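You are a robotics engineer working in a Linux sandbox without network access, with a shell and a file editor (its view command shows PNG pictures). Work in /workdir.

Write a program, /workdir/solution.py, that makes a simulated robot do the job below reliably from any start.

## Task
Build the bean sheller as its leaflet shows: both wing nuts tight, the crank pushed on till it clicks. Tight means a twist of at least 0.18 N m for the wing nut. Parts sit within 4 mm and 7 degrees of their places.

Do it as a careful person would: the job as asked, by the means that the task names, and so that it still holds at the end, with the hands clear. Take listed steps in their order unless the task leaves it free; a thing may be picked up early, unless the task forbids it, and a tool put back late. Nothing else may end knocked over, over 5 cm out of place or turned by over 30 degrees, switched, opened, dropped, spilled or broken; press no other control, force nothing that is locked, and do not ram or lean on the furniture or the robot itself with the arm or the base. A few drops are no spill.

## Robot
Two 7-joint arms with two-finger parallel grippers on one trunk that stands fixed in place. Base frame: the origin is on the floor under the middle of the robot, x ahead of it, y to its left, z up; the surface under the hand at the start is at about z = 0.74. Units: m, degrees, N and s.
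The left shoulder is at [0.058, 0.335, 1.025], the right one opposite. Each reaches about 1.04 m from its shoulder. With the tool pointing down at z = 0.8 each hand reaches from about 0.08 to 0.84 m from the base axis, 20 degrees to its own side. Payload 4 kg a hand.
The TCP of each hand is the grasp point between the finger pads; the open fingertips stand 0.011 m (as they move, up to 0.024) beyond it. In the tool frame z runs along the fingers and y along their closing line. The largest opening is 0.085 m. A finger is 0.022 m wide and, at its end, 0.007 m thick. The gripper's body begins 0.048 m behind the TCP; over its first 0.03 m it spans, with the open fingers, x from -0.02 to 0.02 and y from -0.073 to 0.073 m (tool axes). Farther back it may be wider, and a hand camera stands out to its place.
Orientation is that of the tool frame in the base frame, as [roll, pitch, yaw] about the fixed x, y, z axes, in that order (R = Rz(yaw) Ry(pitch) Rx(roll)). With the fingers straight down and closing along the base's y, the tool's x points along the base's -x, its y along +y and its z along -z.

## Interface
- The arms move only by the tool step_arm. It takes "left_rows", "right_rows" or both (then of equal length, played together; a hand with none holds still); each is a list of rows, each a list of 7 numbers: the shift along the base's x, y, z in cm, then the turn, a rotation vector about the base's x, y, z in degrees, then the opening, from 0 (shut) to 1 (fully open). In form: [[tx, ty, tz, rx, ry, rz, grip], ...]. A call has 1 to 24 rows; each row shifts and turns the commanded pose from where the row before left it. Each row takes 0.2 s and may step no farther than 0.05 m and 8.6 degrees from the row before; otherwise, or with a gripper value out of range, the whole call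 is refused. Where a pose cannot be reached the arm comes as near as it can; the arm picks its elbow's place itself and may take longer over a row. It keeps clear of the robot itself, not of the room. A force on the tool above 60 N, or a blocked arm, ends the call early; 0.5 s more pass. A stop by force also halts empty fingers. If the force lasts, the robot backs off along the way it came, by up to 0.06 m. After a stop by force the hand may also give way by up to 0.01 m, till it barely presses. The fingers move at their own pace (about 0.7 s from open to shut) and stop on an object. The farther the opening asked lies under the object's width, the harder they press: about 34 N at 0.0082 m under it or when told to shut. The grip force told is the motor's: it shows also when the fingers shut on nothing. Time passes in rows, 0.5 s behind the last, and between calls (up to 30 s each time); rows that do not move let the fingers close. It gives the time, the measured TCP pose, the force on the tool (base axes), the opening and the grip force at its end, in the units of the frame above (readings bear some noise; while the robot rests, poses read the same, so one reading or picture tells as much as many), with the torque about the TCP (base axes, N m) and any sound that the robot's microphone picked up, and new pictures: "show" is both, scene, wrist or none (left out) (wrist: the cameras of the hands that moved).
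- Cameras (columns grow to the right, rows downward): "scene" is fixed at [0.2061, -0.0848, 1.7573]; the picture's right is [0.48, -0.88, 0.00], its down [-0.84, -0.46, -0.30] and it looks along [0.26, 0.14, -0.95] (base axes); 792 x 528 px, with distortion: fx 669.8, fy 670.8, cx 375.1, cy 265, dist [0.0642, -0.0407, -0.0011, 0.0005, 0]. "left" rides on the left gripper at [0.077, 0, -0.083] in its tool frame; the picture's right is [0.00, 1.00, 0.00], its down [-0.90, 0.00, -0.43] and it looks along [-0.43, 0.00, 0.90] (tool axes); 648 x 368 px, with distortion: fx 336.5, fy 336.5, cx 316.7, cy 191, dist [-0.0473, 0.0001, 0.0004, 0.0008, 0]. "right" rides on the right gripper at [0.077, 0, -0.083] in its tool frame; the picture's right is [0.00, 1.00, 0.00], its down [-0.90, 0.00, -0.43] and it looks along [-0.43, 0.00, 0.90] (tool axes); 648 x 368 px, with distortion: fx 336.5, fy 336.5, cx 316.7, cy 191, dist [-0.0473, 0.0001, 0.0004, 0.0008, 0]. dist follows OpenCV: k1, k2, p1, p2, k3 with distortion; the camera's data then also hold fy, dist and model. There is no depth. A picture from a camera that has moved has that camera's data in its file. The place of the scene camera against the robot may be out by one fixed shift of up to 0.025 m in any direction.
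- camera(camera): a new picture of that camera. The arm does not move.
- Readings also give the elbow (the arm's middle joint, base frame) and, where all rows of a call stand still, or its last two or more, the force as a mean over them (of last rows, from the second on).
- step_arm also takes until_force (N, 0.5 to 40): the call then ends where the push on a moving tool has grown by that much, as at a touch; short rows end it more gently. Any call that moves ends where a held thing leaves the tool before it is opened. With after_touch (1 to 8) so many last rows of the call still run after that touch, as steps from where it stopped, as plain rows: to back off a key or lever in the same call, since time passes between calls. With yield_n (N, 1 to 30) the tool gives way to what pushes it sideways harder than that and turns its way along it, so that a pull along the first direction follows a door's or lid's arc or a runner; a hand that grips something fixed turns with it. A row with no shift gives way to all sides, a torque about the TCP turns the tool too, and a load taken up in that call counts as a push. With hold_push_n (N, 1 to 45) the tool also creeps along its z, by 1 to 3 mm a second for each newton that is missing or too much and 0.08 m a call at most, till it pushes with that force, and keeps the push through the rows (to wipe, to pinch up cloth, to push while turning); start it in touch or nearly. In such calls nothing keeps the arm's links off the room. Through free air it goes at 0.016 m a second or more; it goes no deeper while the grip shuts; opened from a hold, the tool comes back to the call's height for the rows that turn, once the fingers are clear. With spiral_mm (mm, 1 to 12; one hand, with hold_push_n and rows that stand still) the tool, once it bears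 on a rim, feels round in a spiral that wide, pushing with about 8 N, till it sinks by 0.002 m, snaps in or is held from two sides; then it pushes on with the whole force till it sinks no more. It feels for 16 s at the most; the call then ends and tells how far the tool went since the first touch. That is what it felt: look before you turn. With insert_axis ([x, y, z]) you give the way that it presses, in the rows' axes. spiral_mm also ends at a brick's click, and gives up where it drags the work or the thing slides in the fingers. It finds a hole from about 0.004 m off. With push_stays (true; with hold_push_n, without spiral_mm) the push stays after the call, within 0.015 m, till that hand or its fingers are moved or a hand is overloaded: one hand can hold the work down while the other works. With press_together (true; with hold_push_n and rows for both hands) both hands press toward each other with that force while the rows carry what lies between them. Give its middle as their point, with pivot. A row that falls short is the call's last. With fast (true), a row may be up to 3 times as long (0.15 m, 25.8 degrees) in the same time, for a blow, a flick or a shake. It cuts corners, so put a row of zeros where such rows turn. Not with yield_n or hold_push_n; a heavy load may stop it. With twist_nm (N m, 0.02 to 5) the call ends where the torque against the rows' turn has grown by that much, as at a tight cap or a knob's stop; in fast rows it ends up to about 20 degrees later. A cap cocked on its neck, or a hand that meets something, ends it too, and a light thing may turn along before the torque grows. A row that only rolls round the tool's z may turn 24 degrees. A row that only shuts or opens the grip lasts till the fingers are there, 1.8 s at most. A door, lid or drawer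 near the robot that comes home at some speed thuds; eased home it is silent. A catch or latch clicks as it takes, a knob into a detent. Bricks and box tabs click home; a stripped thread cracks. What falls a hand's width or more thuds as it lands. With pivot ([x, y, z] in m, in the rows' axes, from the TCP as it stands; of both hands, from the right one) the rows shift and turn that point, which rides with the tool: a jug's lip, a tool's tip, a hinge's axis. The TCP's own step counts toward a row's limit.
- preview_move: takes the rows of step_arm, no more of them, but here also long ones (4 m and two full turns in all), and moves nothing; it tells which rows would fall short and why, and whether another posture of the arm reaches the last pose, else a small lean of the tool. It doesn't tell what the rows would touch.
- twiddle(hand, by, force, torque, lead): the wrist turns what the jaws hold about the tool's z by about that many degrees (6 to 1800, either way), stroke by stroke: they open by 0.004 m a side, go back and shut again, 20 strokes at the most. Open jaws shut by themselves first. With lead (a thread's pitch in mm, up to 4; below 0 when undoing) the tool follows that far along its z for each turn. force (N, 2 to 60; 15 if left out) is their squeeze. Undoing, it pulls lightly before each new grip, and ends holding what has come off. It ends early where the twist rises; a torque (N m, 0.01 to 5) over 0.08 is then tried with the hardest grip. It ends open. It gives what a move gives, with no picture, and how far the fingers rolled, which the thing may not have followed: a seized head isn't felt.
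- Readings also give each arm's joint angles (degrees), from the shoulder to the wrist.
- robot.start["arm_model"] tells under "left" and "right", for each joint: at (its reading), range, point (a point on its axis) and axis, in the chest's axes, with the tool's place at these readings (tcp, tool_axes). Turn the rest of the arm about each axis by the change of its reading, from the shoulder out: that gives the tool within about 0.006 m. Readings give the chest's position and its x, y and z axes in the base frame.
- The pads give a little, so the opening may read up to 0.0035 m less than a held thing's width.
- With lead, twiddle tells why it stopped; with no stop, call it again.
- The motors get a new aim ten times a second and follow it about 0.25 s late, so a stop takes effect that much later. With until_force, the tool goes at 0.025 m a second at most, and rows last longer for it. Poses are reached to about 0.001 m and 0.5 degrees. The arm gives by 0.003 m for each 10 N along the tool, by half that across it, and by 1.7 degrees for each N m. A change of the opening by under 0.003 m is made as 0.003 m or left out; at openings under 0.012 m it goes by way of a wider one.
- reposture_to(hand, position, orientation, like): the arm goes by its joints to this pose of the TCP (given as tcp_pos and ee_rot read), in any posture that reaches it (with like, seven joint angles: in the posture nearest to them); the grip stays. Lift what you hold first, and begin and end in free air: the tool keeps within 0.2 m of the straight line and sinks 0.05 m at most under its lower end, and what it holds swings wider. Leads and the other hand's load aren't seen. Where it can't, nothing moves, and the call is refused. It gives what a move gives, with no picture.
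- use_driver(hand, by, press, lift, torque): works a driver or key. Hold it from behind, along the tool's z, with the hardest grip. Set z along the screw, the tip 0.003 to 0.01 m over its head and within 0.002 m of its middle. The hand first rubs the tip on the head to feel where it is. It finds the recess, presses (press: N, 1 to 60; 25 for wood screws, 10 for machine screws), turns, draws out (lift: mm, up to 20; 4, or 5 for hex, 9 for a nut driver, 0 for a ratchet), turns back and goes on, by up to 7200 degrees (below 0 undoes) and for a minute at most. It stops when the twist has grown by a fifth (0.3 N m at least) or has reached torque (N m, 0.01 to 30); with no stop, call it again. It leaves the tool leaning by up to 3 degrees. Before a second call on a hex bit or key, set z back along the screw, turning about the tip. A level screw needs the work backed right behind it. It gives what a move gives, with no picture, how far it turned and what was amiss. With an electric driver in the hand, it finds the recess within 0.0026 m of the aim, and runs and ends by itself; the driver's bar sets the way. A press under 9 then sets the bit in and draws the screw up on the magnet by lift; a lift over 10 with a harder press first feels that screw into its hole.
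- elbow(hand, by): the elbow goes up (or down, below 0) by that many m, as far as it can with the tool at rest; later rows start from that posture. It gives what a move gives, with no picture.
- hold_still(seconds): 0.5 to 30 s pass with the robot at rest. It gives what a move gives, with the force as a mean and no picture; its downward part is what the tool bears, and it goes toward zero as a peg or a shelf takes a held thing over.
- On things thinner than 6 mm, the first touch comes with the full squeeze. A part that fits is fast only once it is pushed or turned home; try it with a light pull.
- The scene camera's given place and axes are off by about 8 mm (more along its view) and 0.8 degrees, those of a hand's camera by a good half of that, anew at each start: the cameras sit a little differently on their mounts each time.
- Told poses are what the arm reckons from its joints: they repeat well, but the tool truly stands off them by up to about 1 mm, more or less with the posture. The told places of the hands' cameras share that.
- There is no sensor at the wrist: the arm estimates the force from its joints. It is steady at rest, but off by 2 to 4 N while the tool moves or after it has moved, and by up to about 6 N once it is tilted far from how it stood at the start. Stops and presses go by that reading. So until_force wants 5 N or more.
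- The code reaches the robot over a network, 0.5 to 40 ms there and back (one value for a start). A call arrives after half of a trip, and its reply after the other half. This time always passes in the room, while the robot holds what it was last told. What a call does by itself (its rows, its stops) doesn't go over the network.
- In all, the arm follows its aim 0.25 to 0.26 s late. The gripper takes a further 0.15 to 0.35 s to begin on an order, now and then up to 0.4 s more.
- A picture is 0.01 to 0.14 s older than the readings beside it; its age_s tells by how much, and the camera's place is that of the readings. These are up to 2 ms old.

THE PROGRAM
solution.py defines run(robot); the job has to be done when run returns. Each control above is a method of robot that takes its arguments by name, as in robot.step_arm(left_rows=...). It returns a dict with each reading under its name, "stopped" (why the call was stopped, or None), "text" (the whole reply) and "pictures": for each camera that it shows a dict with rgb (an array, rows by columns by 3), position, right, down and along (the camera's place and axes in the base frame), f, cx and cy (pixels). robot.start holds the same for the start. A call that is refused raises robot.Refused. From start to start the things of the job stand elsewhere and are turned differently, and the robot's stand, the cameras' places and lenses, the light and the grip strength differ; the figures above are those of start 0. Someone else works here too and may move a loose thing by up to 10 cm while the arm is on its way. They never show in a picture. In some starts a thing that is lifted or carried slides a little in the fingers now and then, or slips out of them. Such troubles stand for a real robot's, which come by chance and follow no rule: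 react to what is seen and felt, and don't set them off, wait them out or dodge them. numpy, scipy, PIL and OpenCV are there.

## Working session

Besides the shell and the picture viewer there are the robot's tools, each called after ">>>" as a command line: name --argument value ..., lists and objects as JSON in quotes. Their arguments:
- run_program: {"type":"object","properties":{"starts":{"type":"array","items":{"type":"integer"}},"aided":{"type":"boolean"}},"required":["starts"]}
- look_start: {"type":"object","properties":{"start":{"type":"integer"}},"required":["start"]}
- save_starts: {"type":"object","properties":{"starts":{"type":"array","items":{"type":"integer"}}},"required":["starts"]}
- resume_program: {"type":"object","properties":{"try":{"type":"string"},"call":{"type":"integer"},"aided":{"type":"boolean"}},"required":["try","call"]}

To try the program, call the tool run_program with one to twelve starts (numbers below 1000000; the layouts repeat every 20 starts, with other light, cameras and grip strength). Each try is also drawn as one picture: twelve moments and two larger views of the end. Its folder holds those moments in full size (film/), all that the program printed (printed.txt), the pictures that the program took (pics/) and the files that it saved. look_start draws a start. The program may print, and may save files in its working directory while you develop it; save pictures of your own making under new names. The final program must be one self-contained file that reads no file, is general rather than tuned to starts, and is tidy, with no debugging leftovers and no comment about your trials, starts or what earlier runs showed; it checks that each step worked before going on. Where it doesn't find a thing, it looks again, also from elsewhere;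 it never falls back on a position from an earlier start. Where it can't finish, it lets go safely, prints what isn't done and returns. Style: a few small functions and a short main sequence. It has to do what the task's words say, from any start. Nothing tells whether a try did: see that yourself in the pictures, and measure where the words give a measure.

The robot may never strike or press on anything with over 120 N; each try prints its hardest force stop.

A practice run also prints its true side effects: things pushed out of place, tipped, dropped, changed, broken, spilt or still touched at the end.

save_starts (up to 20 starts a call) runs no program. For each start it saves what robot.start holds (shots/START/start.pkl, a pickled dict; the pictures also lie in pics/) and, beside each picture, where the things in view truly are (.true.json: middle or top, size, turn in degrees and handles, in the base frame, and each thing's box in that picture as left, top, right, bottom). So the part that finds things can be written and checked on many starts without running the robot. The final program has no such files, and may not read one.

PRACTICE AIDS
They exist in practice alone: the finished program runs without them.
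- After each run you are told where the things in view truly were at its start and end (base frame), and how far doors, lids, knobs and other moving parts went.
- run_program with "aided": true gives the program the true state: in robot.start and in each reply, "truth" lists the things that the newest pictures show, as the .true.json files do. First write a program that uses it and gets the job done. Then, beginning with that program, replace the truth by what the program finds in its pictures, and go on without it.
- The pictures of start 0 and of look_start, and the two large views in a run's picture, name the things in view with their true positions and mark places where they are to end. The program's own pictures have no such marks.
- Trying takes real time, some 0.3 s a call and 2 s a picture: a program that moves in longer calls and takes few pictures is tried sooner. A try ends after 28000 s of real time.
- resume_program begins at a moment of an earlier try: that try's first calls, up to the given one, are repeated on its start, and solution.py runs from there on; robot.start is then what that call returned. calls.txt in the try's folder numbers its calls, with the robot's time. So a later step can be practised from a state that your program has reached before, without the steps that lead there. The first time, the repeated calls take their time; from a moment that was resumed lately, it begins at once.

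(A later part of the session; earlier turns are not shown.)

```bash
cd /workdir/dev; ls; wc -l src/*.py
```

```text
a.txt
b.txt
build.py
c1.py
c2.py
c3.py
c4.py
c5.py
c6.py
c7.py
cal.pkl
cal0.pkl
cal1.pkl
cal2.pkl
cam.py
d1.py
d2.py
d3.py
d4.py
d5.py
d6.py
data.py
dims.py
dry.py
dry.txt
e1.py
e10.py
e11.py
e2.py
e3.py
e4.py
e5.py
e6.py
e7.py
e8.py
e9.py
ed.py
f1.py
f2.py
f3.py
f4.py
f5.py
f6.py
f7.py
f8.py
fd.py
found__start6.pkl
found_start20.pkl
found_start21.pkl
found_start22.pkl
found_start23.pkl
found_start24.pkl
found_start25.pkl
found_start27.pkl
found_start28.pkl
found_start29.pkl
found_start30.pkl
found_start31.pkl
found_start32.pkl
found_start33.pkl
found_start34.pkl
found_start35.pkl
found_start36.pkl
found_start37.pkl
found_start38.pkl
found_start39.pkl
g1.py
g2.py
g3.py
g4.py
harness.py
i1.py
k1.py
k2.py
k3.py
k4.py
k5.py
k6.py
k7.py
k8.py
leaf.pkl
lib0.py
mont.py
n1.py
n2.py
n3.py
n4.py
n5.py
off.py
p1.py
p2.py
pf.py
q1.py
r1.py
regen.txt
rep.py
s1.py
shots.py
src
src_c6
src_c7
t1.py
tools.py
v1.py
v2.py
v3.py
zoom.py
  193 src/10_geom.py
  151 src/20_models.py
  239 src/30_view.py
  155 src/35_find.py
   82 src/40_kin.py
  245 src/50_arm.py
  178 src/60_bench.py
  247 src/70_plan.py
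  419 src/80_steps.py
 1909 total
```

```bash
cd /workdir/dev; cat src/10_geom.py src/20_models.py
```

```text
"""Builds the bean sheller. Lengths are in mm, angles in degrees, poses are 4 x 4 matrices in the bench's frame."""
import itertools
import re
from collections import Counter, namedtuple
from contextlib import suppress
from functools import cache, cached_property

import cv2
import numpy as np
from scipy.spatial.transform import Rotation

X, Y, Z = np.eye(3)


# ---------------------------------------------------------------- poses and solids

def unit(v):
    return v / np.maximum(np.linalg.norm(v, axis=-1, keepdims=True), 1e-12)


def turn(axis, degrees):
    return cv2.Rodrigues(unit(np.asarray(axis, float)) * np.radians(degrees))[0]


def rotvec(R):
    return Rotation.from_matrix(R).as_rotvec()


def pose(p=(0, 0, 0), R=np.eye(3)):
    T = np.eye(4)
    T[:3, :3], T[:3, 3] = R, p
    return T


def inv(T):
    return pose(-T[:3, :3].T @ T[:3, 3], T[:3, :3].T)


def apply(T, points):
    return np.asarray(points, float) @ T[:3, :3].T + T[:3, 3]


def shifted(T, by):
    return pose(T[:3, 3] + by, T[:3, :3])


def backed(T, by):
    """The tool pose T drawn back along its fingers."""
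    return shifted(T, -by * T[:3, 2])


def twisted(T, twist):
    """T shifted by twist[:3] and turned about its own origin by the rotation vector twist[3:]."""
    return pose(T[:3, 3] + twist[:3], cv2.Rodrigues(np.asarray(twist[3:], float))[0] @ T[:3, :3])


def offset(A, B):
    """The twist that takes pose A to pose B."""
    return np.r_[B[:3, 3] - A[:3, 3], rotvec(B[:3, :3] @ A[:3, :3].T)]


def apart(A, B):
    twist = offset(A, B)
    return np.linalg.norm(twist[:3]), np.degrees(np.linalg.norm(twist[3:]))


class Prism:
    """A convex outline drawn out along one of the axes 0, 1, 2; the outline uses the two other axes in their order."""

    def __init__(self, outline, axis, low, high):
        outline = np.array(outline, float)
        self.n = n = len(outline)
        self.corners = np.concatenate([np.insert(outline, axis, level, axis=1) for level in (low, high)])
        along = np.eye(3)[axis]
        sides = unit(np.cross(np.roll(self.corners[:n], -1, 0) - self.corners[:n], along))
        sides *= np.sign(np.sum(sides * (self.corners[:n] - self.corners.mean(0)), 1))[:, None]
        self.normals = np.r_[sides, [-along, along]]
        self.levels = (self.corners @ self.normals.T).max(0)

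    def edges(self):
        """Each edge's ends, the normals of its two faces, and whether it only stands for a smooth surface."""
        n, c, m = self.n, self.corners, self.normals
        for i in range(n):
            j = (i + 1) % n
            yield c[i], c[j], m[i], m[n], False
            yield c[n + i], c[n + j], m[i], m[n + 1], False
            yield c[i], c[n + i], m[i - 1 if i else n - 1], m[i], m[i - 1 if i else n - 1] @ m[i] > 0.9


def box(x0, x1, y0, y1, z0, z1):
    (x0, x1), (y0, y1), (z0, z1) = sorted((x0, x1)), sorted((y0, y1)), sorted((z0, z1))
    return Prism([(x0, y0), (x1, y0), (x1, y1), (x0, y1)], 2, z0, z1)


def circle(radius, centre=(0, 0), n=20):
    angles = np.arange(n) * 2 * np.pi / n
    return np.c_[np.cos(angles), np.sin(angles)] * radius * 1.006 + centre


def rod(radius, axis, low, high, centre=(0, 0)):
    return Prism(circle(radius, centre), axis, min(low, high), max(low, high))


def fence(x, y, wall, z0, z1, at=(0, 0)):
    """Four walls round an opening of half sizes x and y."""
    u, v = at
    return [piece for s in (-1, 1) for piece in (box(u + s * x, u + s * (x + wall), v - y - wall, v + y + wall, z0, z1),
                                                  box(u - x, u + x, v + s * y, v + s * (y + wall), z0, z1))]


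def hole(radius, axis, level, facing, centre=(0, 0)):
    """The rim of a bore in a face, as edges that are only drawn."""
    rim = np.insert(circle(radius, centre), axis, level, axis=1)
    return [(a, b, np.eye(3)[axis] * facing, np.eye(3)[axis] * facing, False) for a, b in zip(rim, np.roll(rim, -1, 0))]


class Shape:
    """A union of prisms, with points sampled along its true edges."""

    def __init__(self, pieces, marks=(), spacing=1.5):
        self.pieces, self.marks, self.spacing = pieces, marks, spacing
        self.normals = np.concatenate([p.normals for p in pieces]).astype(np.float32)
        self.levels = np.concatenate([p.levels for p in pieces]).astype(np.float32)
        self.first = np.cumsum([0] + [len(p.levels) for p in pieces[:-1]])
        self.corners = np.concatenate([p.corners for p in pieces])
        self.starts = np.cumsum([len(p.corners) for p in pieces[:-1]], dtype=int)
        self.low, self.high = self.corners.min(0), self.corners.max(0)
        self.centre, self.half = (self.low + self.high) / 2, (self.high - self.low) / 2
        self.radius = np.linalg.norm(self.corners - self.centre, axis=1).max()

    def distance(self, points):
        """A lower bound of each point's distance from the surface; below 0 inside."""
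        heights = self.normals @ points.T.astype(np.float32) - self.levels[:, None]
        return np.min([h.max(0) for h in np.split(heights, self.first[1:])], axis=0)

    def hides(self, points, eye):
        """Which points this shape hides from the eye."""
        points = points.astype(np.float32)
        slack = (self.levels - np.float32(0.12))[:, None] - self.normals @ points.T
        rate = self.normals @ (eye.astype(np.float32) - points).T
        t = slack / np.where(np.abs(rate) < 1e-6, np.float32(1e-6), rate)
        enter, leave = np.where(rate <= -1e-6, t, 0), np.where(rate <= -1e-6, 1, t)
        pieces = zip(np.split(enter, self.first[1:]), np.split(leave, self.first[1:]))
        return np.any([a.max(0) < b.min(0) for a, b in pieces], axis=0)

    def _sampled(self, edges):
        rows = []
        for a, b, m1, m2, smooth in edges:
            count = max(1, round(np.linalg.norm(b - a) / self.spacing))
            rows += [np.r_[a + (b - a) * (i + 0.5) / count, unit(b - a), m1, m2, smooth] for i in range(count)]
        return np.array(rows).reshape(-1, 13)

    @cached_property
    def lines(self):
        """Rows of point, tangent, both face normals and a smoothness flag; seams and buried edges are left out."""
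        rows = self._sampled(edge for piece in self.pieces for edge in piece.edges())
        u = rows[:, 6:9]
        v = np.cross(rows[:, 3:6], u)
        angles = np.radians(np.arange(22.5, 360, 45))
        inside = sum(self.distance(rows[:, :3] + 0.2 * (u * np.cos(a) + v * np.sin(a))) < 0 for a in angles)
        keep = np.where(rows[:, 12] > 0, inside <= 5, (inside != 4) & (inside < 8))
        return np.r_[rows[keep], self._sampled(self.marks)]

    @cached_property
    def probes(self):
        """Points along all edges, close enough together to notice a collision."""
        ends = [(a, b) for piece in self.pieces for a, b, *_ in piece.edges()]
        return np.concatenate([np.linspace(a, b, 1 + int(np.linalg.norm(b - a) / (2.5 * self.spacing)), endpoint=False)
                               for a, b in ends] + [self.corners])

    def nearest(self, points, limit):
        """The least distance of the points from the shape, up to the limit."""
        points = points[np.all((points > self.low - limit) & (points < self.high + limit), axis=1)]
        return min(limit, self.distance(points).min()) if len(points) else limit


def bounds(solids):
    """The middles and the half sizes of upright boxes round a list of (shape, pose)."""
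    poses, centres, halves = map(np.array, zip(*[(T, shape.centre, shape.half) for shape, T in solids]))
    return np.einsum("nij,nj->ni", poses[:, :3, :3], centres) + poses[:, :3, 3], np.einsum("nij,nj->ni", np.abs(poses[:, :3, :3]), halves)


def clearance(movers, solids, limit):
    """The least gap between two lists of (shape, pose), up to the limit."""
    (p, a), (q, b) = bounds(movers), bounds(solids)
    for i, j in np.argwhere(np.all(np.abs(p[:, None] - q) < a[:, None] + b + limit, axis=2)):
        (mover, Ta), (solid, Tb) = movers[i], solids[j]
        if limit > 0:
            T = inv(Tb) @ Ta
            limit = solid.nearest(apply(T, mover.probes), limit)
        if limit > 0:
            limit = mover.nearest(apply(inv(T), solid.probes), limit)
    return limit


# ---------------------------------------------------------------- the bench, the hand and the parts
# The bench's frame has its origin on top of the sheller's base, midway between the side frames.

BOTH = (-1, 1)
FIRST_GUESS = (530, 0, 766)
TABLE, MAT = -26, -14
MAT_X, MAT_Y = (-214, 123), (-403, 432.5)
STUDS = [(20, 62), (-20, -62)]
STUD_TOP, THREAD_TOP, PLATE_TOP = 139.5, 132.5, 126


def rounded(u0, u1, v0, v1, radius):
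    corners = [(u1 - radius, v1 - radius), (u0 + radius, v1 - radius), (u0 + radius, v0 + radius), (u1 - radius, v0 + radius)]
    return [(u + radius * np.cos(a), v + radius * np.sin(a))
            for k, (u, v) in enumerate(corners) for a in np.radians(90 * k + np.arange(11.25, 90, 22.5))]


BASE = Shape([Prism(rounded(-74.3, 101, MAT, 0, 2), 1, -82.7, 122.9), Prism(rounded(-83.9, 124.1, MAT, 0, 2), 0, -73.1, 99.8),
              *(rod(2.7, 2, 0, STUD_TOP, at) for at in STUDS), *(rod(2.5, 2, 0, 12.7, (-x, y)) for x, y in STUDS),
              *fence(22.7, 11, 3.8, 0, 11.7, (0, 103.8)), *fence(28, 46, 3.8, 0, 5.6, (66, 0)),
              *fence(7.7, 7.7, 3.9, 0, 17.7, (-51.9, 0))], spacing=2.5)
BOARD = Shape([box(-254, 530, -700, 700, TABLE - 40, TABLE), box(*MAT_X, *MAT_Y, TABLE, MAT)], spacing=4)
STANDS = Shape([*(box(x + s * 4.7, x + s * 10.3, y - 4, y + 4, MAT, 8) for x in (-25, -95) for y in (233, 357) for s in BOTH),
                *(box(-200, -140, y - 4, y + 4, MAT, -6) for y in (255, 335)),
                *fence(22.7, 10.7, 4, MAT, -5, (70, 317)), *fence(7.6, 7.6, 4, MAT, 3, (70, 395))])
ROOM = Shape([box(-900, 600, -900, -700, -700, 1200), box(-900, 130, -700, -630, 390, 430),
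              box(530, 700, -900, 900, -700, 1200), box(460, 530, -500, 900, 390, 430)], spacing=40)
SHEET = Shape([Prism([(0, 0), (1, 0), (140.5, 262), (139.5, 262)], 1, -210, 210), box(1, 185, -210, 210, 0, 1)], spacing=6)
EASEL = Shape([Prism([(0, 0), (9, 0), (148, 263), (139, 263)], 1, -210, 210), box(0, 185, -210, 210, -8, 1)], spacing=4)
PRINT = Shape(SHEET.pieces[:1])
HALO = Shape([box(-120, 120, -120, 120, -150, 0)], spacing=40)
SHELLER = Shape([box(-32, 32, -100, 116, 0, 146), box(-85, 101, -85, 125, MAT, 70)])
UNSEEN = Shape([box(-250, 260, -480, 480, TABLE, STUD_TOP)], spacing=100)

DOWN = np.diag([-1.0, 1, -1])
WIDEST = 85
CAMERA = pose((77, 0, -83), turn(Y, -25.52) @ np.array([Y, -X, Z]).T)
HAND = Shape([Prism([(-25, -48), (25, -48), (43, -80), (43, -102), (-43, -102), (-43, -80)], 0, -20, 20), rod(39, 2, -215, -98),
              Prism([(87, -81), (98, -105), (75, -116), (63, -92)], 1, -13, 13), box(35, 70, -7, 7, -126, -102),
              box(-56, -31, -17, 17, -121, -82), box(35, 79, -47, 47, -170, -134)], spacing=2.5)


def tip_reach(opening):
    """How far the fingertips stand beyond the TCP."""
    return np.sqrt(57.15 ** 2 - (37.6 - (WIDEST - opening) / 2) ** 2) - 32.3


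@cache
def pads(opening):
    tip = tip_reach(opening)
    outline = [(-10.85, tip - 37.2), (10.85, tip - 37.2), (10.85, tip - 3), (7.85, tip), (-7.85, tip), (-10.85, tip - 3)]
    return Shape([Prism(outline, 1, *sorted((s * opening / 2, s * (opening / 2 + 6.7)))) for s in BOTH], spacing=1)


OPEN_PADS = [Shape([pad], [(*(np.array([10.85, s * 43.95, z]) for z in (-26, 8)), X, X, False)], 1) for pad, s in zip(pads(WIDEST).pieces, BOTH)]


@cache
def fingers(opening):
    tip, y = tip_reach(opening), opening / 2
    links = [(y + 1, tip - 38), (y + 14, tip - 38), (y + 33, tip - 45), (63 + y / 4, -68), (63 + y / 4, -92), (7, -82)]
    return Shape([*pads(opening).pieces, *(box(-7.5, 7.5, s * (y + 7), s * (y + 13.5), tip - 40, tip - 6) for s in BOTH),
                  *(Prism([(s * u, v) for u, v in links], 0, -18, 18) for s in BOTH)], spacing=1.2)


def bearing(height, groove_below, groove_above, *more):
    return Shape([box(-4.5, 4.5, -12, 12, groove_below, height - groove_above), *more,
                  *(box(s * 4.5, s * 10.1, -12, 12, 0, height) for s in BOTH),
                  *(box(s * 10.1, s * 13.9, t * 8.8, t * 12, 0, height) for s in BOTH for t in BOTH)], spacing=1.2)


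def roller(shaft_end):
    return Shape([rod(15, 1, -32, 32), rod(4, 1, shaft_end, 102), rod(16.2, 1, 92, 100),
                  *(rod(6.8, 1, s * 45.5, s * 49) for s in BOTH)], spacing=2)


def bores(radius, height, centres):
    return [edge for at in centres for edge in hole(radius, 2, 0, -1, at) + hole(radius, 2, height, 1, at)]


def half_turns(*axes):
    turns = [pose()]
    for axis, centre in axes:
        turns += [pose(centre) @ pose(R=turn(axis, 180)) @ pose(-np.array(centre)) @ T for T in turns]
    return turns


class Kind:
    """A sort of part.

    tint, tinted: its colour and the pieces that have it.   rests: which way may be up when it lies loose.
    grips: (point, closing axis, width, cost).   flips, round_about: the turns that leave it as it is.
    perch: how high above the mat its stand holds it.   fall: how far above its seat it may be let go.
    squashed: its shape between the fingers, if it is soft.
    """

    def __init__(self, name, shape, tint, rests, grips, flips=(pose(),), round_about=None, tinted=slice(None), perch=0, fall=0,
                 squashed=None):
        self.held = squashed or shape
        self.name, self.shape, self.tint, self.rests, self.grips = name, shape, tint, unit(np.array(rests, float)), grips
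        self.flips, self.round_about, self.patch, self.perch, self.fall = flips, round_about, Shape(shape.pieces[tinted]), perch, fall
        rolls = [pose()] if round_about is None else [pose(R=turn(round_about, a)) for a in range(0, 360, 30)]
        self.alike = [flip @ roll for flip in flips for roll in rolls]

    def period(self, up):
        """The least turn about this direction that leaves the part as it is."""
        return 360 / sum(T[:3, :3] @ up @ up > 0.99 for T in self.alike)


HALF_TURN = half_turns((Z, (0, 0, 0)))
FRAME = Kind("side frame",
             Shape([*(box(s * 11, s * 30, -8, 8, *z) for z in ((117, 118), (0, 117)) for s in BOTH), box(-11, 11, -8, 8, 0, 40)],
                   bores(3.6, 118, [(-20, 0), (20, 0)]), 2), "steel", [Z],
             [((0, 0, 100), X, 60, 0), ((0, 0, 60), X, 60, 2), ((20, 0, 90), Y, 16, 6), ((15, 0, 25), Y, 16, 6)], HALF_TURN, tinted=slice(2))
BRASS = Kind("brass bearing", bearing(16, 0, 4), "yellow", [Z, -Z, X, Y],
             [((0, 0, 10), Y, 24, 0), ((0, 0, 8), X, 28, 6), ((0, 0, 8), Z, 16, 6), ((0, 0, 16), Y, 24, 9), ((0, 0, 16), X, 28, 10)],
             HALF_TURN, fall=36)
WHITE = Kind("white bearing", bearing(31, 4, 4), "white", [Z, X, Y],
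             [((0, 0, 27), Y, 24, 0), ((0, 0, 18), Y, 24, 1), ((0, 0, 15.5), X, 28, 6), ((0, 0, 15.5), Z, 31, 6)],
             half_turns((Z, (0, 0, 0)), (X, (0, 0, 15.5))), fall=24)
BLACK = Kind("black bearing", bearing(13, 4, 0, rod(2.7, 2, 13, 24)), "black", [Z, X, Y, X - Z, 1.2 * Y - Z],
             [((0, 0, 11), Y, 24, 0), ((0, 0, 7), X, 28, 6), *(((0, 0, 24), turn(Z, a) @ X, 5.4, 9) for a in range(0, 180, 45))],
             HALF_TURN, fall=15)
BUFFER = Kind("red buffer", Shape([rod(8.2, 2, 0, 16)], bores(3.5, 16, [(0, 0)]), 1.2), "red", [Z, X],
              [((0, 0, 16), X, 16, 0), ((0, 0, 8), X, 16, 1)], half_turns((X, (0, 0, 8))), Z, fall=6,
              squashed=Shape([Prism(circle(1) * (6.9, 7.9), 2, 0, 16)], bores(3.4, 16, [(0, 0)]), 1.2))
BLACK_ROLLER = Kind("black roller", roller(-78), "black", [Z], [((0, 6, 0), X, 30, 0)], round_about=Y, tinted=slice(1), perch=4)
WHITE_ROLLER = Kind("white roller", roller(-100), "white", [Z], [((0, 6, 0), X, 30, 0)], round_about=Y, tinted=slice(1), perch=4)
PAN = Kind("pod pan", Shape([box(-23.6, 23.6, -41.6, 41.6, 0, 1), *(box(s * 25.8, s * 27, -41, 41, 2, 26) for s in BOTH),
                             *(box(-23, 23, s * 43.8, s * 45, 2, 26) for s in BOTH)], spacing=2), "steel", [Z],
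           [((0, 0, 14), X, 54, 0), ((25.5, 0, 14), X, 3, 1), ((0, 43.5, 14), Y, 3, 3)], HALF_TURN)
CHUTE = Kind("feed chute", Shape([box(-25, 33.5, -28, 28, 53, 55.5), box(-25, -22.5, -25.5, 25.5, 55.5, 62),
                                  *(box(-25, 33.5, s * 25.5, s * 28, 55.5, 69) for s in BOTH), box(-7, 7, -7, 7, 0, 53)], spacing=2),
             "yellow", [Z, *(axis * s + 0.4 * Z for axis in (X, Y) for s in BOTH)],
             [((0, 0, 62), Y, 56, 0), ((-10, 0, 62), Y, 56, 1), ((0, 0, 28), X, 14, 6), ((0, 0, 28), Y, 14, 6)], tinted=slice(4))
PLATE = Kind("top plate", Shape([box(-28, 28, -74, 74, 0, 8)], bores(3.75, 8, STUDS), 2), "green", [Z], [((0, 0, 6), X, 56, 0)], HALF_TURN,
             perch=9)
WING = [(6, 1), (16.8, 7.2), (17.6, 19.2), (11, 19.2), (6, 9.2)]
NUT = Kind("wing nut", Shape([rod(7.4, 2, 0, 9.6), *(Prism(np.multiply(WING, (s, 1)), 1, -1.6, 1.6) for s in BOTH)], bores(3.4, 9.6, [(0, 0)]), 1),
           "steel", [Y, Y - 0.3 * X, Y + 0.3 * X, Y - 0.6 * Z, Z],
           [((0, 0, 15), X, 35.3, 0), ((0, 0, 9.4), Z, 19, 8)], HALF_TURN, fall=3)
GUARD = Kind("gear guard", Shape([box(-21.7, 21.7, -9.8, 9.8, 0, 12), box(-21.7, 21.7, 6.7, 9.8, 12, 110.8),
                                  box(-21.7, 21.7, -15.8, 6.7, 108.7, 110.8),
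                                  *(box(s * 19.6, s * 21.7, -15.8, 6.7, 40.3, 108.7) for s in BOTH)], spacing=2),
             "red", [Z, X, -X, Y, -Y], [((0, -2, 98), X, 44, 0), *(((s * 14, -3, 103), Y, 26, 6) for s in BOTH)])
CRANK = Kind("crank", Shape([rod(9.7, 1, -21.8, 0), box(-54.5, 0, -21.6, -15.8, -6.3, 6.3), rod(9.9, 1, -58.5, -21.6, (-50, 0))],
                            hole(4.5, 1, 0, 1)), "green", [Z, -Z], [], tinted=slice(2))
KIT = [PLATE, GUARD, CHUTE, CRANK, WHITE_ROLLER, BLACK_ROLLER, PAN, FRAME, FRAME, BUFFER, BUFFER, BRASS, BRASS, BLACK, BLACK, WHITE, WHITE, NUT, NUT]
LEAFLET = Kind("leaflet", SHEET, "steel", [Z], [])
```

```bash
cd /workdir/dev; cat src/30_view.py src/35_find.py
```

```text
# ---------------------------------------------------------------- pictures and edge fitting

DIRECTIONS = np.array([(np.cos(a), np.sin(a)) for a in np.arange(8) * np.pi / 8], np.float32)


class View:
    """One picture of a hand camera, freed of lens distortion, with the poses of the camera and of the tool."""

    def __init__(self, picture, tool, mount, opening):
        self.tool, self.mount, self.fingers = tool, mount, fingers(round(opening))
        self.K = np.array([[picture["f"], 0, picture["cx"]], [0, picture.get("fy", picture["f"]), picture["cy"]], [0, 0, 1]])
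        self.height, self.width = picture["rgb"].shape[:2]
        dist = np.array(picture.get("dist", np.zeros(5)), float)
        maps = cv2.initUndistortRectifyMap(self.K, dist, None, self.K, (self.width, self.height), cv2.CV_32FC1)
        self.rgb = cv2.remap(np.ascontiguousarray(picture["rgb"]), *maps, cv2.INTER_CUBIC, borderMode=cv2.BORDER_REPLICATE)

    @property
    def camera(self):
        return self.tool @ self.mount

    @property
    def blockers(self):
        return [(self.fingers, self.tool)]

    @cached_property
    def contrast(self):
        """Brightness and two colour differences, on a scale where shade counts about as much as light."""
        r, g, b = cv2.split(np.sqrt(cv2.GaussianBlur(self.rgb.astype(np.float32), (0, 0), 0.6) + 8) * 20)
        colour = cv2.GaussianBlur(cv2.merge([(r - g) * 1.6, ((r + g) / 2 - b) * 1.4]), (0, 0), 0.5)
        return np.dstack([(r + g + b) / 3, colour])

    @cached_property
    def edge_maps(self):
        """For each of the directions, how much more than its surroundings each pixel looks like an edge across it."""
        gx, gy = (cv2.Sobel(self.contrast, cv2.CV_32F, *order, scale=1 / 8) for order in ((1, 0), (0, 1)))
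        xx, xy, yy = (np.einsum("ijk,ijk->ij", a, b) for a, b in ((gx, gx), (gx, gy), (gy, gy)))
        total = xx + yy + 1e-6
        strength = total / (total + 3 + 4 * np.median(total))
        maps = [((xx * c * c + 2 * xy * c * s + yy * s * s) / total) ** 4 * strength for c, s in DIRECTIONS]
        return np.array([cv2.GaussianBlur(m, (0, 0), 0.8) - 0.6 * cv2.blur(m, (13, 13)) for m in maps])

    @cached_property
    def soft_edge_maps(self):
        return np.array([cv2.GaussianBlur(layer, (0, 0), 2) for layer in self.edge_maps])

    @cached_property
    def tints(self):
        """How much each pixel has each tint, from -1 to 1, judged against the bare wood round it."""
        plain = self.outline([(BOARD, pose())]) > self.outline([(BASE, pose()), (EASEL, pose((150, -20, TABLE))), *self.blockers])
        r, g, b = cv2.split(np.log(cv2.GaussianBlur(self.rgb.astype(np.float32), (0, 0), 0.8) + 6))
        colour = cv2.merge([r - g, g - b, (r + g + b) / 3])
        small, plain = colour[2::4, 2::4], plain[2::4, 2::4]
        wood = np.median(small[plain], axis=0) if plain.sum() > 200 else np.float32([0.12, 0.15, 4.8])
        for _ in range(4):
            bare = plain & (np.abs(small - wood)[..., :2].sum(2) < 0.12)
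            change = cv2.GaussianBlur(np.dstack([small - wood, np.ones_like(small[..., 0])]) * bare[..., None], (0, 0), 6)
            wood = wood + change[..., :3] / (change[..., 3:] + 0.1)
        red, yellow, light = cv2.split(colour - cv2.resize(wood, (self.width, self.height)))
        grey = np.minimum((-red - yellow - 0.14) / 0.08, (red + 0.38) / 0.08)
        tints = {"red": (red - 0.3) / 0.15, "green": (-red - 0.35) / 0.1, "yellow": (yellow - 0.17) / 0.1, "steel": grey,
                 "white": np.minimum(grey, light / 0.15), "black": np.minimum(grey, (-light - 0.1) / 0.15)}
        return {name: np.clip(value, -1, 1) for name, value in tints.items()}

    def outline(self, solids):
        """A mask of the pixels that the solids cover."""
        mask = np.zeros((self.height, self.width), np.uint8)
        for shape, T in solids:
            ahead = apply(inv(self.camera) @ T, shape.corners)[:, 2] > 10
            pixels = np.clip(self.project(apply(T, shape.corners)) * 16, -2 ** 18, 2 ** 18).astype(np.int32)
            for corners, front in zip(np.split(pixels, shape.starts), np.split(ahead, shape.starts)):
                if front.any():
                    cv2.fillConvexPoly(mask, cv2.convexHull(corners[front]), 1, shift=4)
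        return mask

    def gather(self, maps, layers, points, shifts):
        """The values of the maps' layers at the points: a row for each point and a column for each shift of it."""
        q, moves = apply(inv(self.camera), points).astype(np.float32), (shifts @ self.camera[:3, :3]).astype(np.float32)
        depth = np.maximum(q[:, 2:] + moves[:, 2], 1)
        u, v = ((q[:, k:k + 1] + moves[:, k]) / depth * float(self.K[k, k]) + float(self.K[k, 2]) for k in (0, 1))
        v = np.clip(v, 0, self.height - 1) + np.float32(layers * self.height).reshape(-1, 1)
        return cv2.remap(maps.reshape(-1, self.width), u, v, cv2.INTER_LINEAR) if len(points) else u

    def project(self, points):
        q = apply(inv(self.camera), points)
        return q[..., :2] / np.maximum(q[..., 2:], 1) * np.diag(self.K)[:2] + self.K[:2, 2]

    def rays(self, pixels):
        flat = (np.asarray(pixels, float) - self.K[:2, 2]) / np.diag(self.K)[:2]
        return unit(np.insert(flat, 2, 1, axis=-1) @ self.camera[:3, :3].T)

    def on_level(self, pixels, z):
        eye, rays = self.camera[:3, 3], self.rays(pixels)
        return eye + rays * ((z - eye[2]) / np.minimum(rays[..., 2:], -1e-3))

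    def covers(self, pixels, margin=4):
        return np.all((pixels > margin) & (pixels < (self.width - 1 - margin, self.height - 1 - margin)), axis=-1)

    def edge_points(self, shape, T, others=(), crude=False):
        """The points and tangents of the shape's edges that this view should show."""
        eye = self.camera[:3, 3]
        local_eye, rows = apply(inv(T), eye), shape.lines
        facing = np.einsum("nkj,nj->nk", rows[:, 6:12].reshape(-1, 2, 3), unit(local_eye - rows[:, :3]))
        rows = rows[np.where(rows[:, 12] > 0, facing[:, 0] * facing[:, 1] < 0, facing.max(1) > 0.05)]
        rows = rows[self.covers(self.project(apply(T, rows[:, :3])))]
        rows = rows[~shape.hides(rows[:, :3], local_eye)]
        points, tangents = apply(T, rows[:, :3]), rows[:, 3:6] @ T[:3, :3].T
        for other, place in [] if crude else [*others, *self.blockers]:
            sight, centre = unit(points - eye), apply(place, other.centre) - eye
            near = np.flatnonzero(np.linalg.norm(np.cross(sight, centre), axis=1) < other.radius)
            hidden = near[other.hides(apply(inv(place), points[near]), apply(inv(place), eye))]
            points, tangents = np.delete(points, hidden, 0), np.delete(tangents, hidden, 0)
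        return points, tangents

    def shows(self, shape, T, others):
        """Whether most of the shape would be in plain sight at T."""
        whole = self.covers(self.project(apply(T, shape.corners))).all()
        return whole and len(self.edge_points(shape, T, others)[0]) > 0.7 * len(self.edge_points(shape, T, crude=True)[0])

    def across(self, points, tangents):
        """Pixels, edge normals in the picture, and the gradients of the pixel offset along these by the points."""
        pixels = self.project(points)
        along = unit(self.project(points + 0.1 * tangents) - pixels)
        normals = np.c_[-along[:, 1], along[:, 0]]
        q = apply(inv(self.camera), points)
        scaled = normals * np.diag(self.K)[:2] / q[:, 2:]
        return pixels, normals, np.c_[scaled, -np.sum(scaled * q[:, :2], 1) / q[:, 2]] @ self.camera[:3, :3].T

    def shift_scores(self, points, tangents, reach):
        """How well these edges lie on the picture's, for each shift in the picture by up to so many pixels."""
        pixels, normals, _ = self.across(points, tangents)
        padded, total = np.pad(self.edge_maps, ((0, 0), (reach, reach), (reach, reach))), np.zeros((2 * reach + 1,) * 2)
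        for (x, y), direction in zip(np.round(pixels).astype(int), np.abs(normals @ DIRECTIONS.T).argmax(1)):
            total += padded[direction, y:y + 2 * reach + 1, x:x + 2 * reach + 1]
        return total

    def find_edges(self, pixels, normals, reach):
        """How far along each normal the best edge lies (pixels), and its strength from 0 to 1."""
        steps = np.arange(-reach - 1, reach + 1.01, 0.5)
        grid = (pixels[:, None] + normals[:, None] * steps[:, None]).astype(np.float32)
        side = np.c_[normals[:, 1], -normals[:, 0]][:, None].astype(np.float32)
        profile = sum(cv2.remap(self.contrast, grid + side * s, None, cv2.INTER_LINEAR, borderMode=cv2.BORDER_REPLICATE)
                      for s in (-1, 0, 1)) / 3
        slope = np.linalg.norm(profile[:, 2:] - profile[:, :-2], axis=2)
        before, here, after = slope[:, :-2], slope[:, 1:-1], slope[:, 2:]
        strength = here ** 2 / (here ** 2 + 6 ** 2) * ((here >= before) & (here >= after))
        i = np.arange(len(pixels)), np.argmax(strength * np.exp(-0.5 * (steps[2:-2] / (0.7 * reach)) ** 2), axis=1)
        bend = np.minimum(before[i] - 2 * here[i] + after[i], -1e-6)
        return steps[2:-2][i[1]] + np.clip(0.25 * (before[i] - after[i]) / bend, -0.25, 0.25), strength[i]


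def edge_terms(view, points, tangents, reach):
    """Points, gradients, pixel offsets and robust weights of the edges found near the given ones."""
    if not len(points):
        return points, points, np.zeros(0), np.zeros(0)
    pixels, normals, gradients = view.across(points, tangents)
    offsets, strength = view.find_edges(pixels, normals, reach)
    return points, gradients, offsets, strength / (1 + (offsets / (0.4 * reach)) ** 2) ** 2


def twist_rows(points, gradients, origin):
    return np.c_[gradients, np.cross(points - origin, gradients)]


def spread(mm, degrees):
    """The stiffness of a prior with these standard deviations (one, or one for each axis)."""
    return 1 / np.r_[np.broadcast_to(mm, 3), np.radians(np.broadcast_to(degrees, 3))] ** 2


def fit(shape, T, views, others=(), reaches=(6, 6, 4, 4, 3, 2, 2, 2), prior=spread(30, 60), pivot=np.zeros(3)):
    """The pose near T at which the shape's edges lie on those in the views, and the share of them that do."""
    anchor = T = T @ pose(pivot)
    for k, reach in enumerate(reaches):
        if k % 2 == 0:
            seen, seen_at = [view.edge_points(shape, T @ pose(-pivot), others) for view in views], T
        moved = T @ inv(seen_at)
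        terms = [edge_terms(view, apply(moved, p), t @ moved[:3, :3].T, reach) for view, (p, t) in zip(views, seen)]
        points, gradients, offsets, weights = map(np.concatenate, zip(*terms))
        J = twist_rows(points, gradients, T[:3, 3])
        JW = J.T * weights * 0.5
        T = twisted(T, np.linalg.solve(JW @ J + np.diag(prior), JW @ offsets + prior * offset(T, anchor)))
    return T @ pose(-pivot), weights.sum() / (len(weights) + 10)


def support(shape, T, views, others=(), shifts=None):
    """How clearly the views show the shape's edges at T; or, more loosely, at each shift of T."""
    total, count = 0, 12
    for view in views:
        points, tangents = view.edge_points(shape, T, others)
        directions = np.abs(view.across(points, tangents)[1] @ DIRECTIONS.T).argmax(1)
        maps, moves = (view.edge_maps, np.zeros((1, 3))) if shifts is None else (view.soft_edge_maps, shifts)
        total, count = total + view.gather(maps, directions, points, moves).sum(0), count + len(points)
    return (total[0] if shifts is None else total) / count


def locate(shape, trials, shifts, views, others, prior, pivot=np.zeros(3), doubt=0.012):
    """The best fit from the trial poses and their shifts, with its support.

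    The first trial is the expected pose; each mm from it counts against a fit by doubt.
    """
    scores = np.array([support(shape, T, views, others, shifts) for T in trials]) - doubt / 3 * np.linalg.norm(shifts, axis=1)
    starts = [trials[0], *(shifted(trials[k], shifts[scores[k].argmax()]) for k in np.argsort(-scores.max(1))[:3])]
    fits = [fit(shape, T, views, others, (5, 4, 3, 3, 2, 2), prior, pivot)[0] for T in starts]
    supports = np.array([support(shape, T, views, others) for T in fits])
    best = np.argmax(supports - [doubt * np.linalg.norm(apply(T - trials[0], shape.corners), axis=1).mean() for T in fits])
    return fits[best], supports[best]


def shift_terms(views, shape, poses, reach):
    """Like edge_terms for each view, but from the one shift in the picture that suits all these views best."""
    edges = [view.edge_points(shape, T) for view, T in zip(views, poses)]
    scores = sum(view.shift_scores(*seen, reach) for view, seen in zip(views, edges))
    shift = np.array(np.unravel_index(scores.argmax(), scores.shape))[::-1] - reach
    across = [view.across(*seen) for view, seen in zip(views, edges)]
    return [(points, gradients, normals @ shift, np.full(len(points), 0.3)) for (points, _), (_, normals, gradients) in zip(edges, across)]


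def calibrate(T, views, reaches=(40, 12, 8, 6, 5, 4, 4, 3, 3, 3, 2, 2, 2, 2)):
    """Fits the base, near T, together with the mount of the camera that took the views; corrects that mount in place."""
    mount, anchor, nominal = views[0].mount, T, views[0].mount.copy()
    stiffness = np.r_[spread((30, 30, 5), (0.05, 0.05, 5)), spread(5, 0.6)]
    for reach in reaches:
        if reach > 6:
            base = [shift_terms([view], BASE, [T], reach)[0] for view in views]
            tips = [shift_terms(views, pad, [view.tool for view in views], reach) for pad in OPEN_PADS]
        else:
            base = [edge_terms(view, *view.edge_points(BASE, T), reach) for view in views]
            tips = [[edge_terms(view, *view.edge_points(pad, view.tool), reach) for view in views] for pad in OPEN_PADS]
        H, g = np.diag(stiffness), stiffness * np.r_[offset(T, anchor), offset(mount, nominal)]
        for terms in [base, *tips]:
            for view, (points, gradients, offsets, weights) in zip(views, terms):
                by_camera = twist_rows(points, gradients, view.camera[:3, 3]) @ np.kron(np.eye(2), view.tool[:3, :3])
                J = np.c_[twist_rows(points, gradients, T[:3, 3]) * (terms is base), -by_camera]
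                JW = J.T * weights * (0.2 if terms is base else 0.4 / len(views))
                H, g = H + JW @ J, g + JW @ offsets
        step = np.linalg.solve(H, g)
        T, mount[:] = twisted(T, step[:6]), twisted(mount, step[6:])
    return T, np.concatenate([weights for *_, weights in base]).mean()


# ---------------------------------------------------------------- finding parts

def grid(*spans):
    return np.stack(np.meshgrid(*spans, indexing="ij"), -1).reshape(-1, len(spans))


def smooth(image, sigma):
    for _ in range(2):
        image = cv2.blur(image, (1 + 2 * round(1.2 * sigma),) * 2)
    return image


def mat_depth(points):
    """How far inside the mat's rim the points lie, along x and along y."""
    return np.minimum(points[..., :2] - (MAT_X[0], MAT_Y[0]), (MAT_X[1], MAT_Y[1]) - points[..., :2])


def upright(up):
    """The least turn that takes this direction to the vertical."""
    return turn(np.cross(up, Z) + 1e-9 * X, np.degrees(np.arccos(np.clip(up[2], -1, 1))))


def resting(kind, R, point, level):
    """The pose with the middle of the tinted pieces over the point and the lowest corner on the level."""
    return pose(np.r_[(point - R @ kind.patch.centre)[:2], level - (kind.shape.corners @ R[2]).min()], R)


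def resting_poses(kind, point):
    """Each way that the part may lie near the point: flat (with its levels) or leaning on the mat's rim."""
    depth, reach = mat_depth(point), min(kind.shape.radius, 30)
    levels = [TABLE] * int(depth.min() < reach) + sorted({MAT, MAT + kind.perch}) * int(depth.min() > -reach)
    levels += [0] * int(BASE.distance(np.r_[point[:2], -1][None])[0] < 0)
    rim = np.eye(3)[depth.argmin()] * np.sign(point[depth.argmin()])
    leans = [turn(np.cross(Z, rim), np.degrees(np.arctan(9 / kind.shape.radius)))] * int(abs(depth.min()) < 0.8 * kind.shape.radius)
    for up in kind.rests:
        period = kind.period(up)
        for yaw in np.linspace(0, period, round(period / np.clip(280 / kind.shape.radius, 5, 15)), endpoint=False):
            R = turn(Z, yaw) @ upright(up)
            yield resting(kind, R, point, 0), levels, False
            yield from ((resting(kind, lean @ R, point, 0), [TABLE + 1], True) for lean in leans)


SEEN, PLAINLY_SEEN = 0.125, 0.2
FLAT, LEANING, ANYHOW = spread((10, 10, 0.5), (0.7, 0.7, 20)), spread((10, 10, 3), (8, 8, 20)), spread(10, 15)


class Search:
    """Looks for one kind of part in some views, leaving out what known things cover."""

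    def __init__(self, kind, views, known):
        self.kind, self.views, self.known, self.maps = kind, views, known, {}
        self.free = [1 - cv2.dilate(view.outline(known + view.blockers), np.ones((3, 3), np.uint8)) for view in views]
        for free in self.free:
            free[[0, -1]] = 0
        self.tint = [view.tints[kind.tint] * free for view, free in zip(views, self.free)]

    def edges(self, k, sigma):
        if (k, sigma) not in self.maps:
            layers = np.array([smooth(layer, sigma) for layer in self.views[k].edge_maps])
            self.maps[k, sigma] = (layers * (1 + sigma / 2) - 0.08) * self.free[k]
        return self.maps[k, sigma]

    def seeds(self, middle, reach):
        """Points within reach of the middle that have the part's tint in all views, the likeliest first."""
        kind, size = self.kind, np.prod(self.kind.patch.high - self.kind.patch.low) ** (1 / 3)
        heights = {round(apply(resting(kind, upright(up), X, level), kind.patch.centre)[2] / 10) * 10
                   for up in kind.rests for level in (TABLE, MAT + kind.perch)}
        cells = grid(*(np.arange(-r, r + 1, 5.0) + m for m, r in zip(middle, reach)), sorted(heights))
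        votes, seen = np.zeros(len(cells)), np.full(len(cells), 0.7)
        for view, tint, free in zip(self.views, self.tint, self.free):
            pixels = view.project(cells)
            inside = view.covers(pixels)
            x, y = pixels[inside].astype(int).T
            blur = 0.25 * size * view.K[0, 0] / (view.camera[2, 3] + 40)
            free = np.float32(free * view.outline([(BOARD, pose())]))
            tinted = np.maximum(tint, 0)
            core, halo, weight, edgy = (smooth(image, blur * k)[y, x]
                                        for image, k in ((tinted * free, 1), (tinted, 3), (free, 1), (view.edge_maps.max(0), 2)))
            votes[inside] += np.sqrt(np.maximum(core - 0.8 * halo, 0) * np.clip(edgy / 0.1, 0, 1))
            seen[inside] += weight * 0.8 + 0.2
        votes /= seen
        while votes.max() > 0.2:
            seed = peak = cells[votes.argmax()]
            for _ in range(3):
                near = np.linalg.norm(cells - seed, axis=1) < kind.patch.radius
                seed = np.average(cells[near], axis=0, weights=votes[near] ** 4)
            votes[np.linalg.norm((cells - peak)[:, :2], axis=1) < 0.7 * size + 8] = 0
            yield seed

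    def best_views(self, point, count=4):
        """The indices of the views that show the point most freely and closely."""
        near = point + grid((-1, 0, 1), (-1, 0, 1), (0,)) * 0.6 * self.kind.patch.radius
        worth = [view.gather(np.float32(free), np.zeros(9), near, np.zeros((1, 3))).mean() ** 2 / np.linalg.norm(view.camera[:3, 3] - point)
                 for view, free in zip(self.views, self.free)]
        return [k for k in np.argsort(worth)[::-1][:count] if worth[k] > 0.15 * max(worth)]

    def evidence(self, T, chosen, shifts=np.zeros((1, 3)), most=400, blur=0):
        """For each shift of T, the sums of the edges' and the tint's evidence; and the most that either could be."""
        sums, full, centre = np.zeros((2, len(shifts))), np.full(2, 1e-6), apply(T, self.kind.patch.centre)
        for k in chosen:
            view = self.views[k]
            scale = view.K[0, 0] / np.linalg.norm(view.camera[:3, 3] - centre)
            points, tangents = view.edge_points(self.kind.shape, T, crude=True)
            step = 1 + len(points) // most
            directions = np.abs(view.across(points[::step], tangents[::step])[1] @ DIRECTIONS.T).argmax(1)
            sums[0] += view.gather(self.edges(k, round(blur * 336 / (view.camera[2, 3] + 40))), directions, points[::step], shifts).sum(0) * step * self.kind.shape.spacing * scale
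            stride = max(2, round(scale * self.kind.patch.radius / (0.4 * np.sqrt(most))))
            inside = view.on_level(np.argwhere(view.outline([(self.kind.patch, T)])[::stride, ::stride])[:, ::-1] * stride, centre[2])
            sums[1] += view.gather(self.tint[k], np.zeros(len(inside)), inside, shifts).sum(0) * stride ** 2 / scale / 16
            full += len(points) * self.kind.shape.spacing * scale, len(inside) * stride ** 2 / scale / 16
        return sums, full

    def place(self, seed, reach=None):
        """The pose near the seed that suits the views best, its score, and how well the edges, and a little the tint, agree with it."""
        kind, chosen = self.kind, self.best_views(seed)
        span = np.arange(-1, 1.01, 1 / 7) * (reach or np.clip(0.5 * kind.shape.radius, 10, 24))
        trials = []
        for T, levels, leaning in resting_poses(kind, seed):
            shifts = grid(levels, span, span)[:, ::-1]
            scores = self.evidence(T, chosen[:3], shifts, 120, 0.3 * (span[1] - span[0]))[0].sum(0)
            trials += [(row.max(), shifted(T, moves[row.argmax()]), leaning)
                       for row, moves in zip(np.split(scores, len(levels)), np.split(shifts, len(levels)))]
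        results = [self.settle(T, chosen, LEANING if leaning else FLAT) for _, T, leaning in sorted(trials, key=lambda trial: -trial[0])[:8]]
        best = max(results, key=lambda result: result[0])
        return max(best, self.settle(best[1], chosen, ANYHOW), key=lambda result: result[0])

    def find(self):
        """Like place, for anywhere on the table."""
        best = 0, None, 0
        for seed in itertools.islice(self.seeds((30, 0), (280, 540)), 14):
            if (result := self.place(seed))[2] > SEEN and result[0] > best[0]:
                best = result
            if best[2] > PLAINLY_SEEN:
                break
        return best

    def settle(self, T, chosen, prior):
        T = fit(self.kind.shape, T, [self.views[k] for k in chosen], self.known, (6, 4, 3, 3, 2, 2), prior)[0]
        sums, full = self.evidence(T, chosen)
        return sums.sum() * (1 if prior is FLAT else 0.95), T, sums[:, 0] / full @ (1, 0.05)


def find_leaflet(views):
    """The leaflet's pose and the share of its edges that the views bear out."""
    search, fits = Search(LEAFLET, views, [(BASE, pose())]), []
    trials = [pose((170, 20, TABLE), turn(Z, yaw)) for yaw in range(-14, 15, 2)]
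    shifts = grid(np.arange(-120, 121, 4), np.arange(-51, 52, 3), [0])[:, (1, 0, 2)]
    scores = np.array([search.evidence(T, range(len(views)), shifts, 150, 1.5)[0].T @ (1, 0.2) for T in trials])
    for _ in range(8):
        k, i = np.unravel_index(scores.argmax(), scores.shape)
        fits.append(fit(SHEET, shifted(trials[k], shifts[i]), views, prior=spread((10, 10, 0.3), (0.1, 1, 5))))
        scores[:, np.abs(shifts[:, 1] - shifts[i, 1]) < 9] = -np.inf
    return max(fits, key=lambda result: result[1])
```

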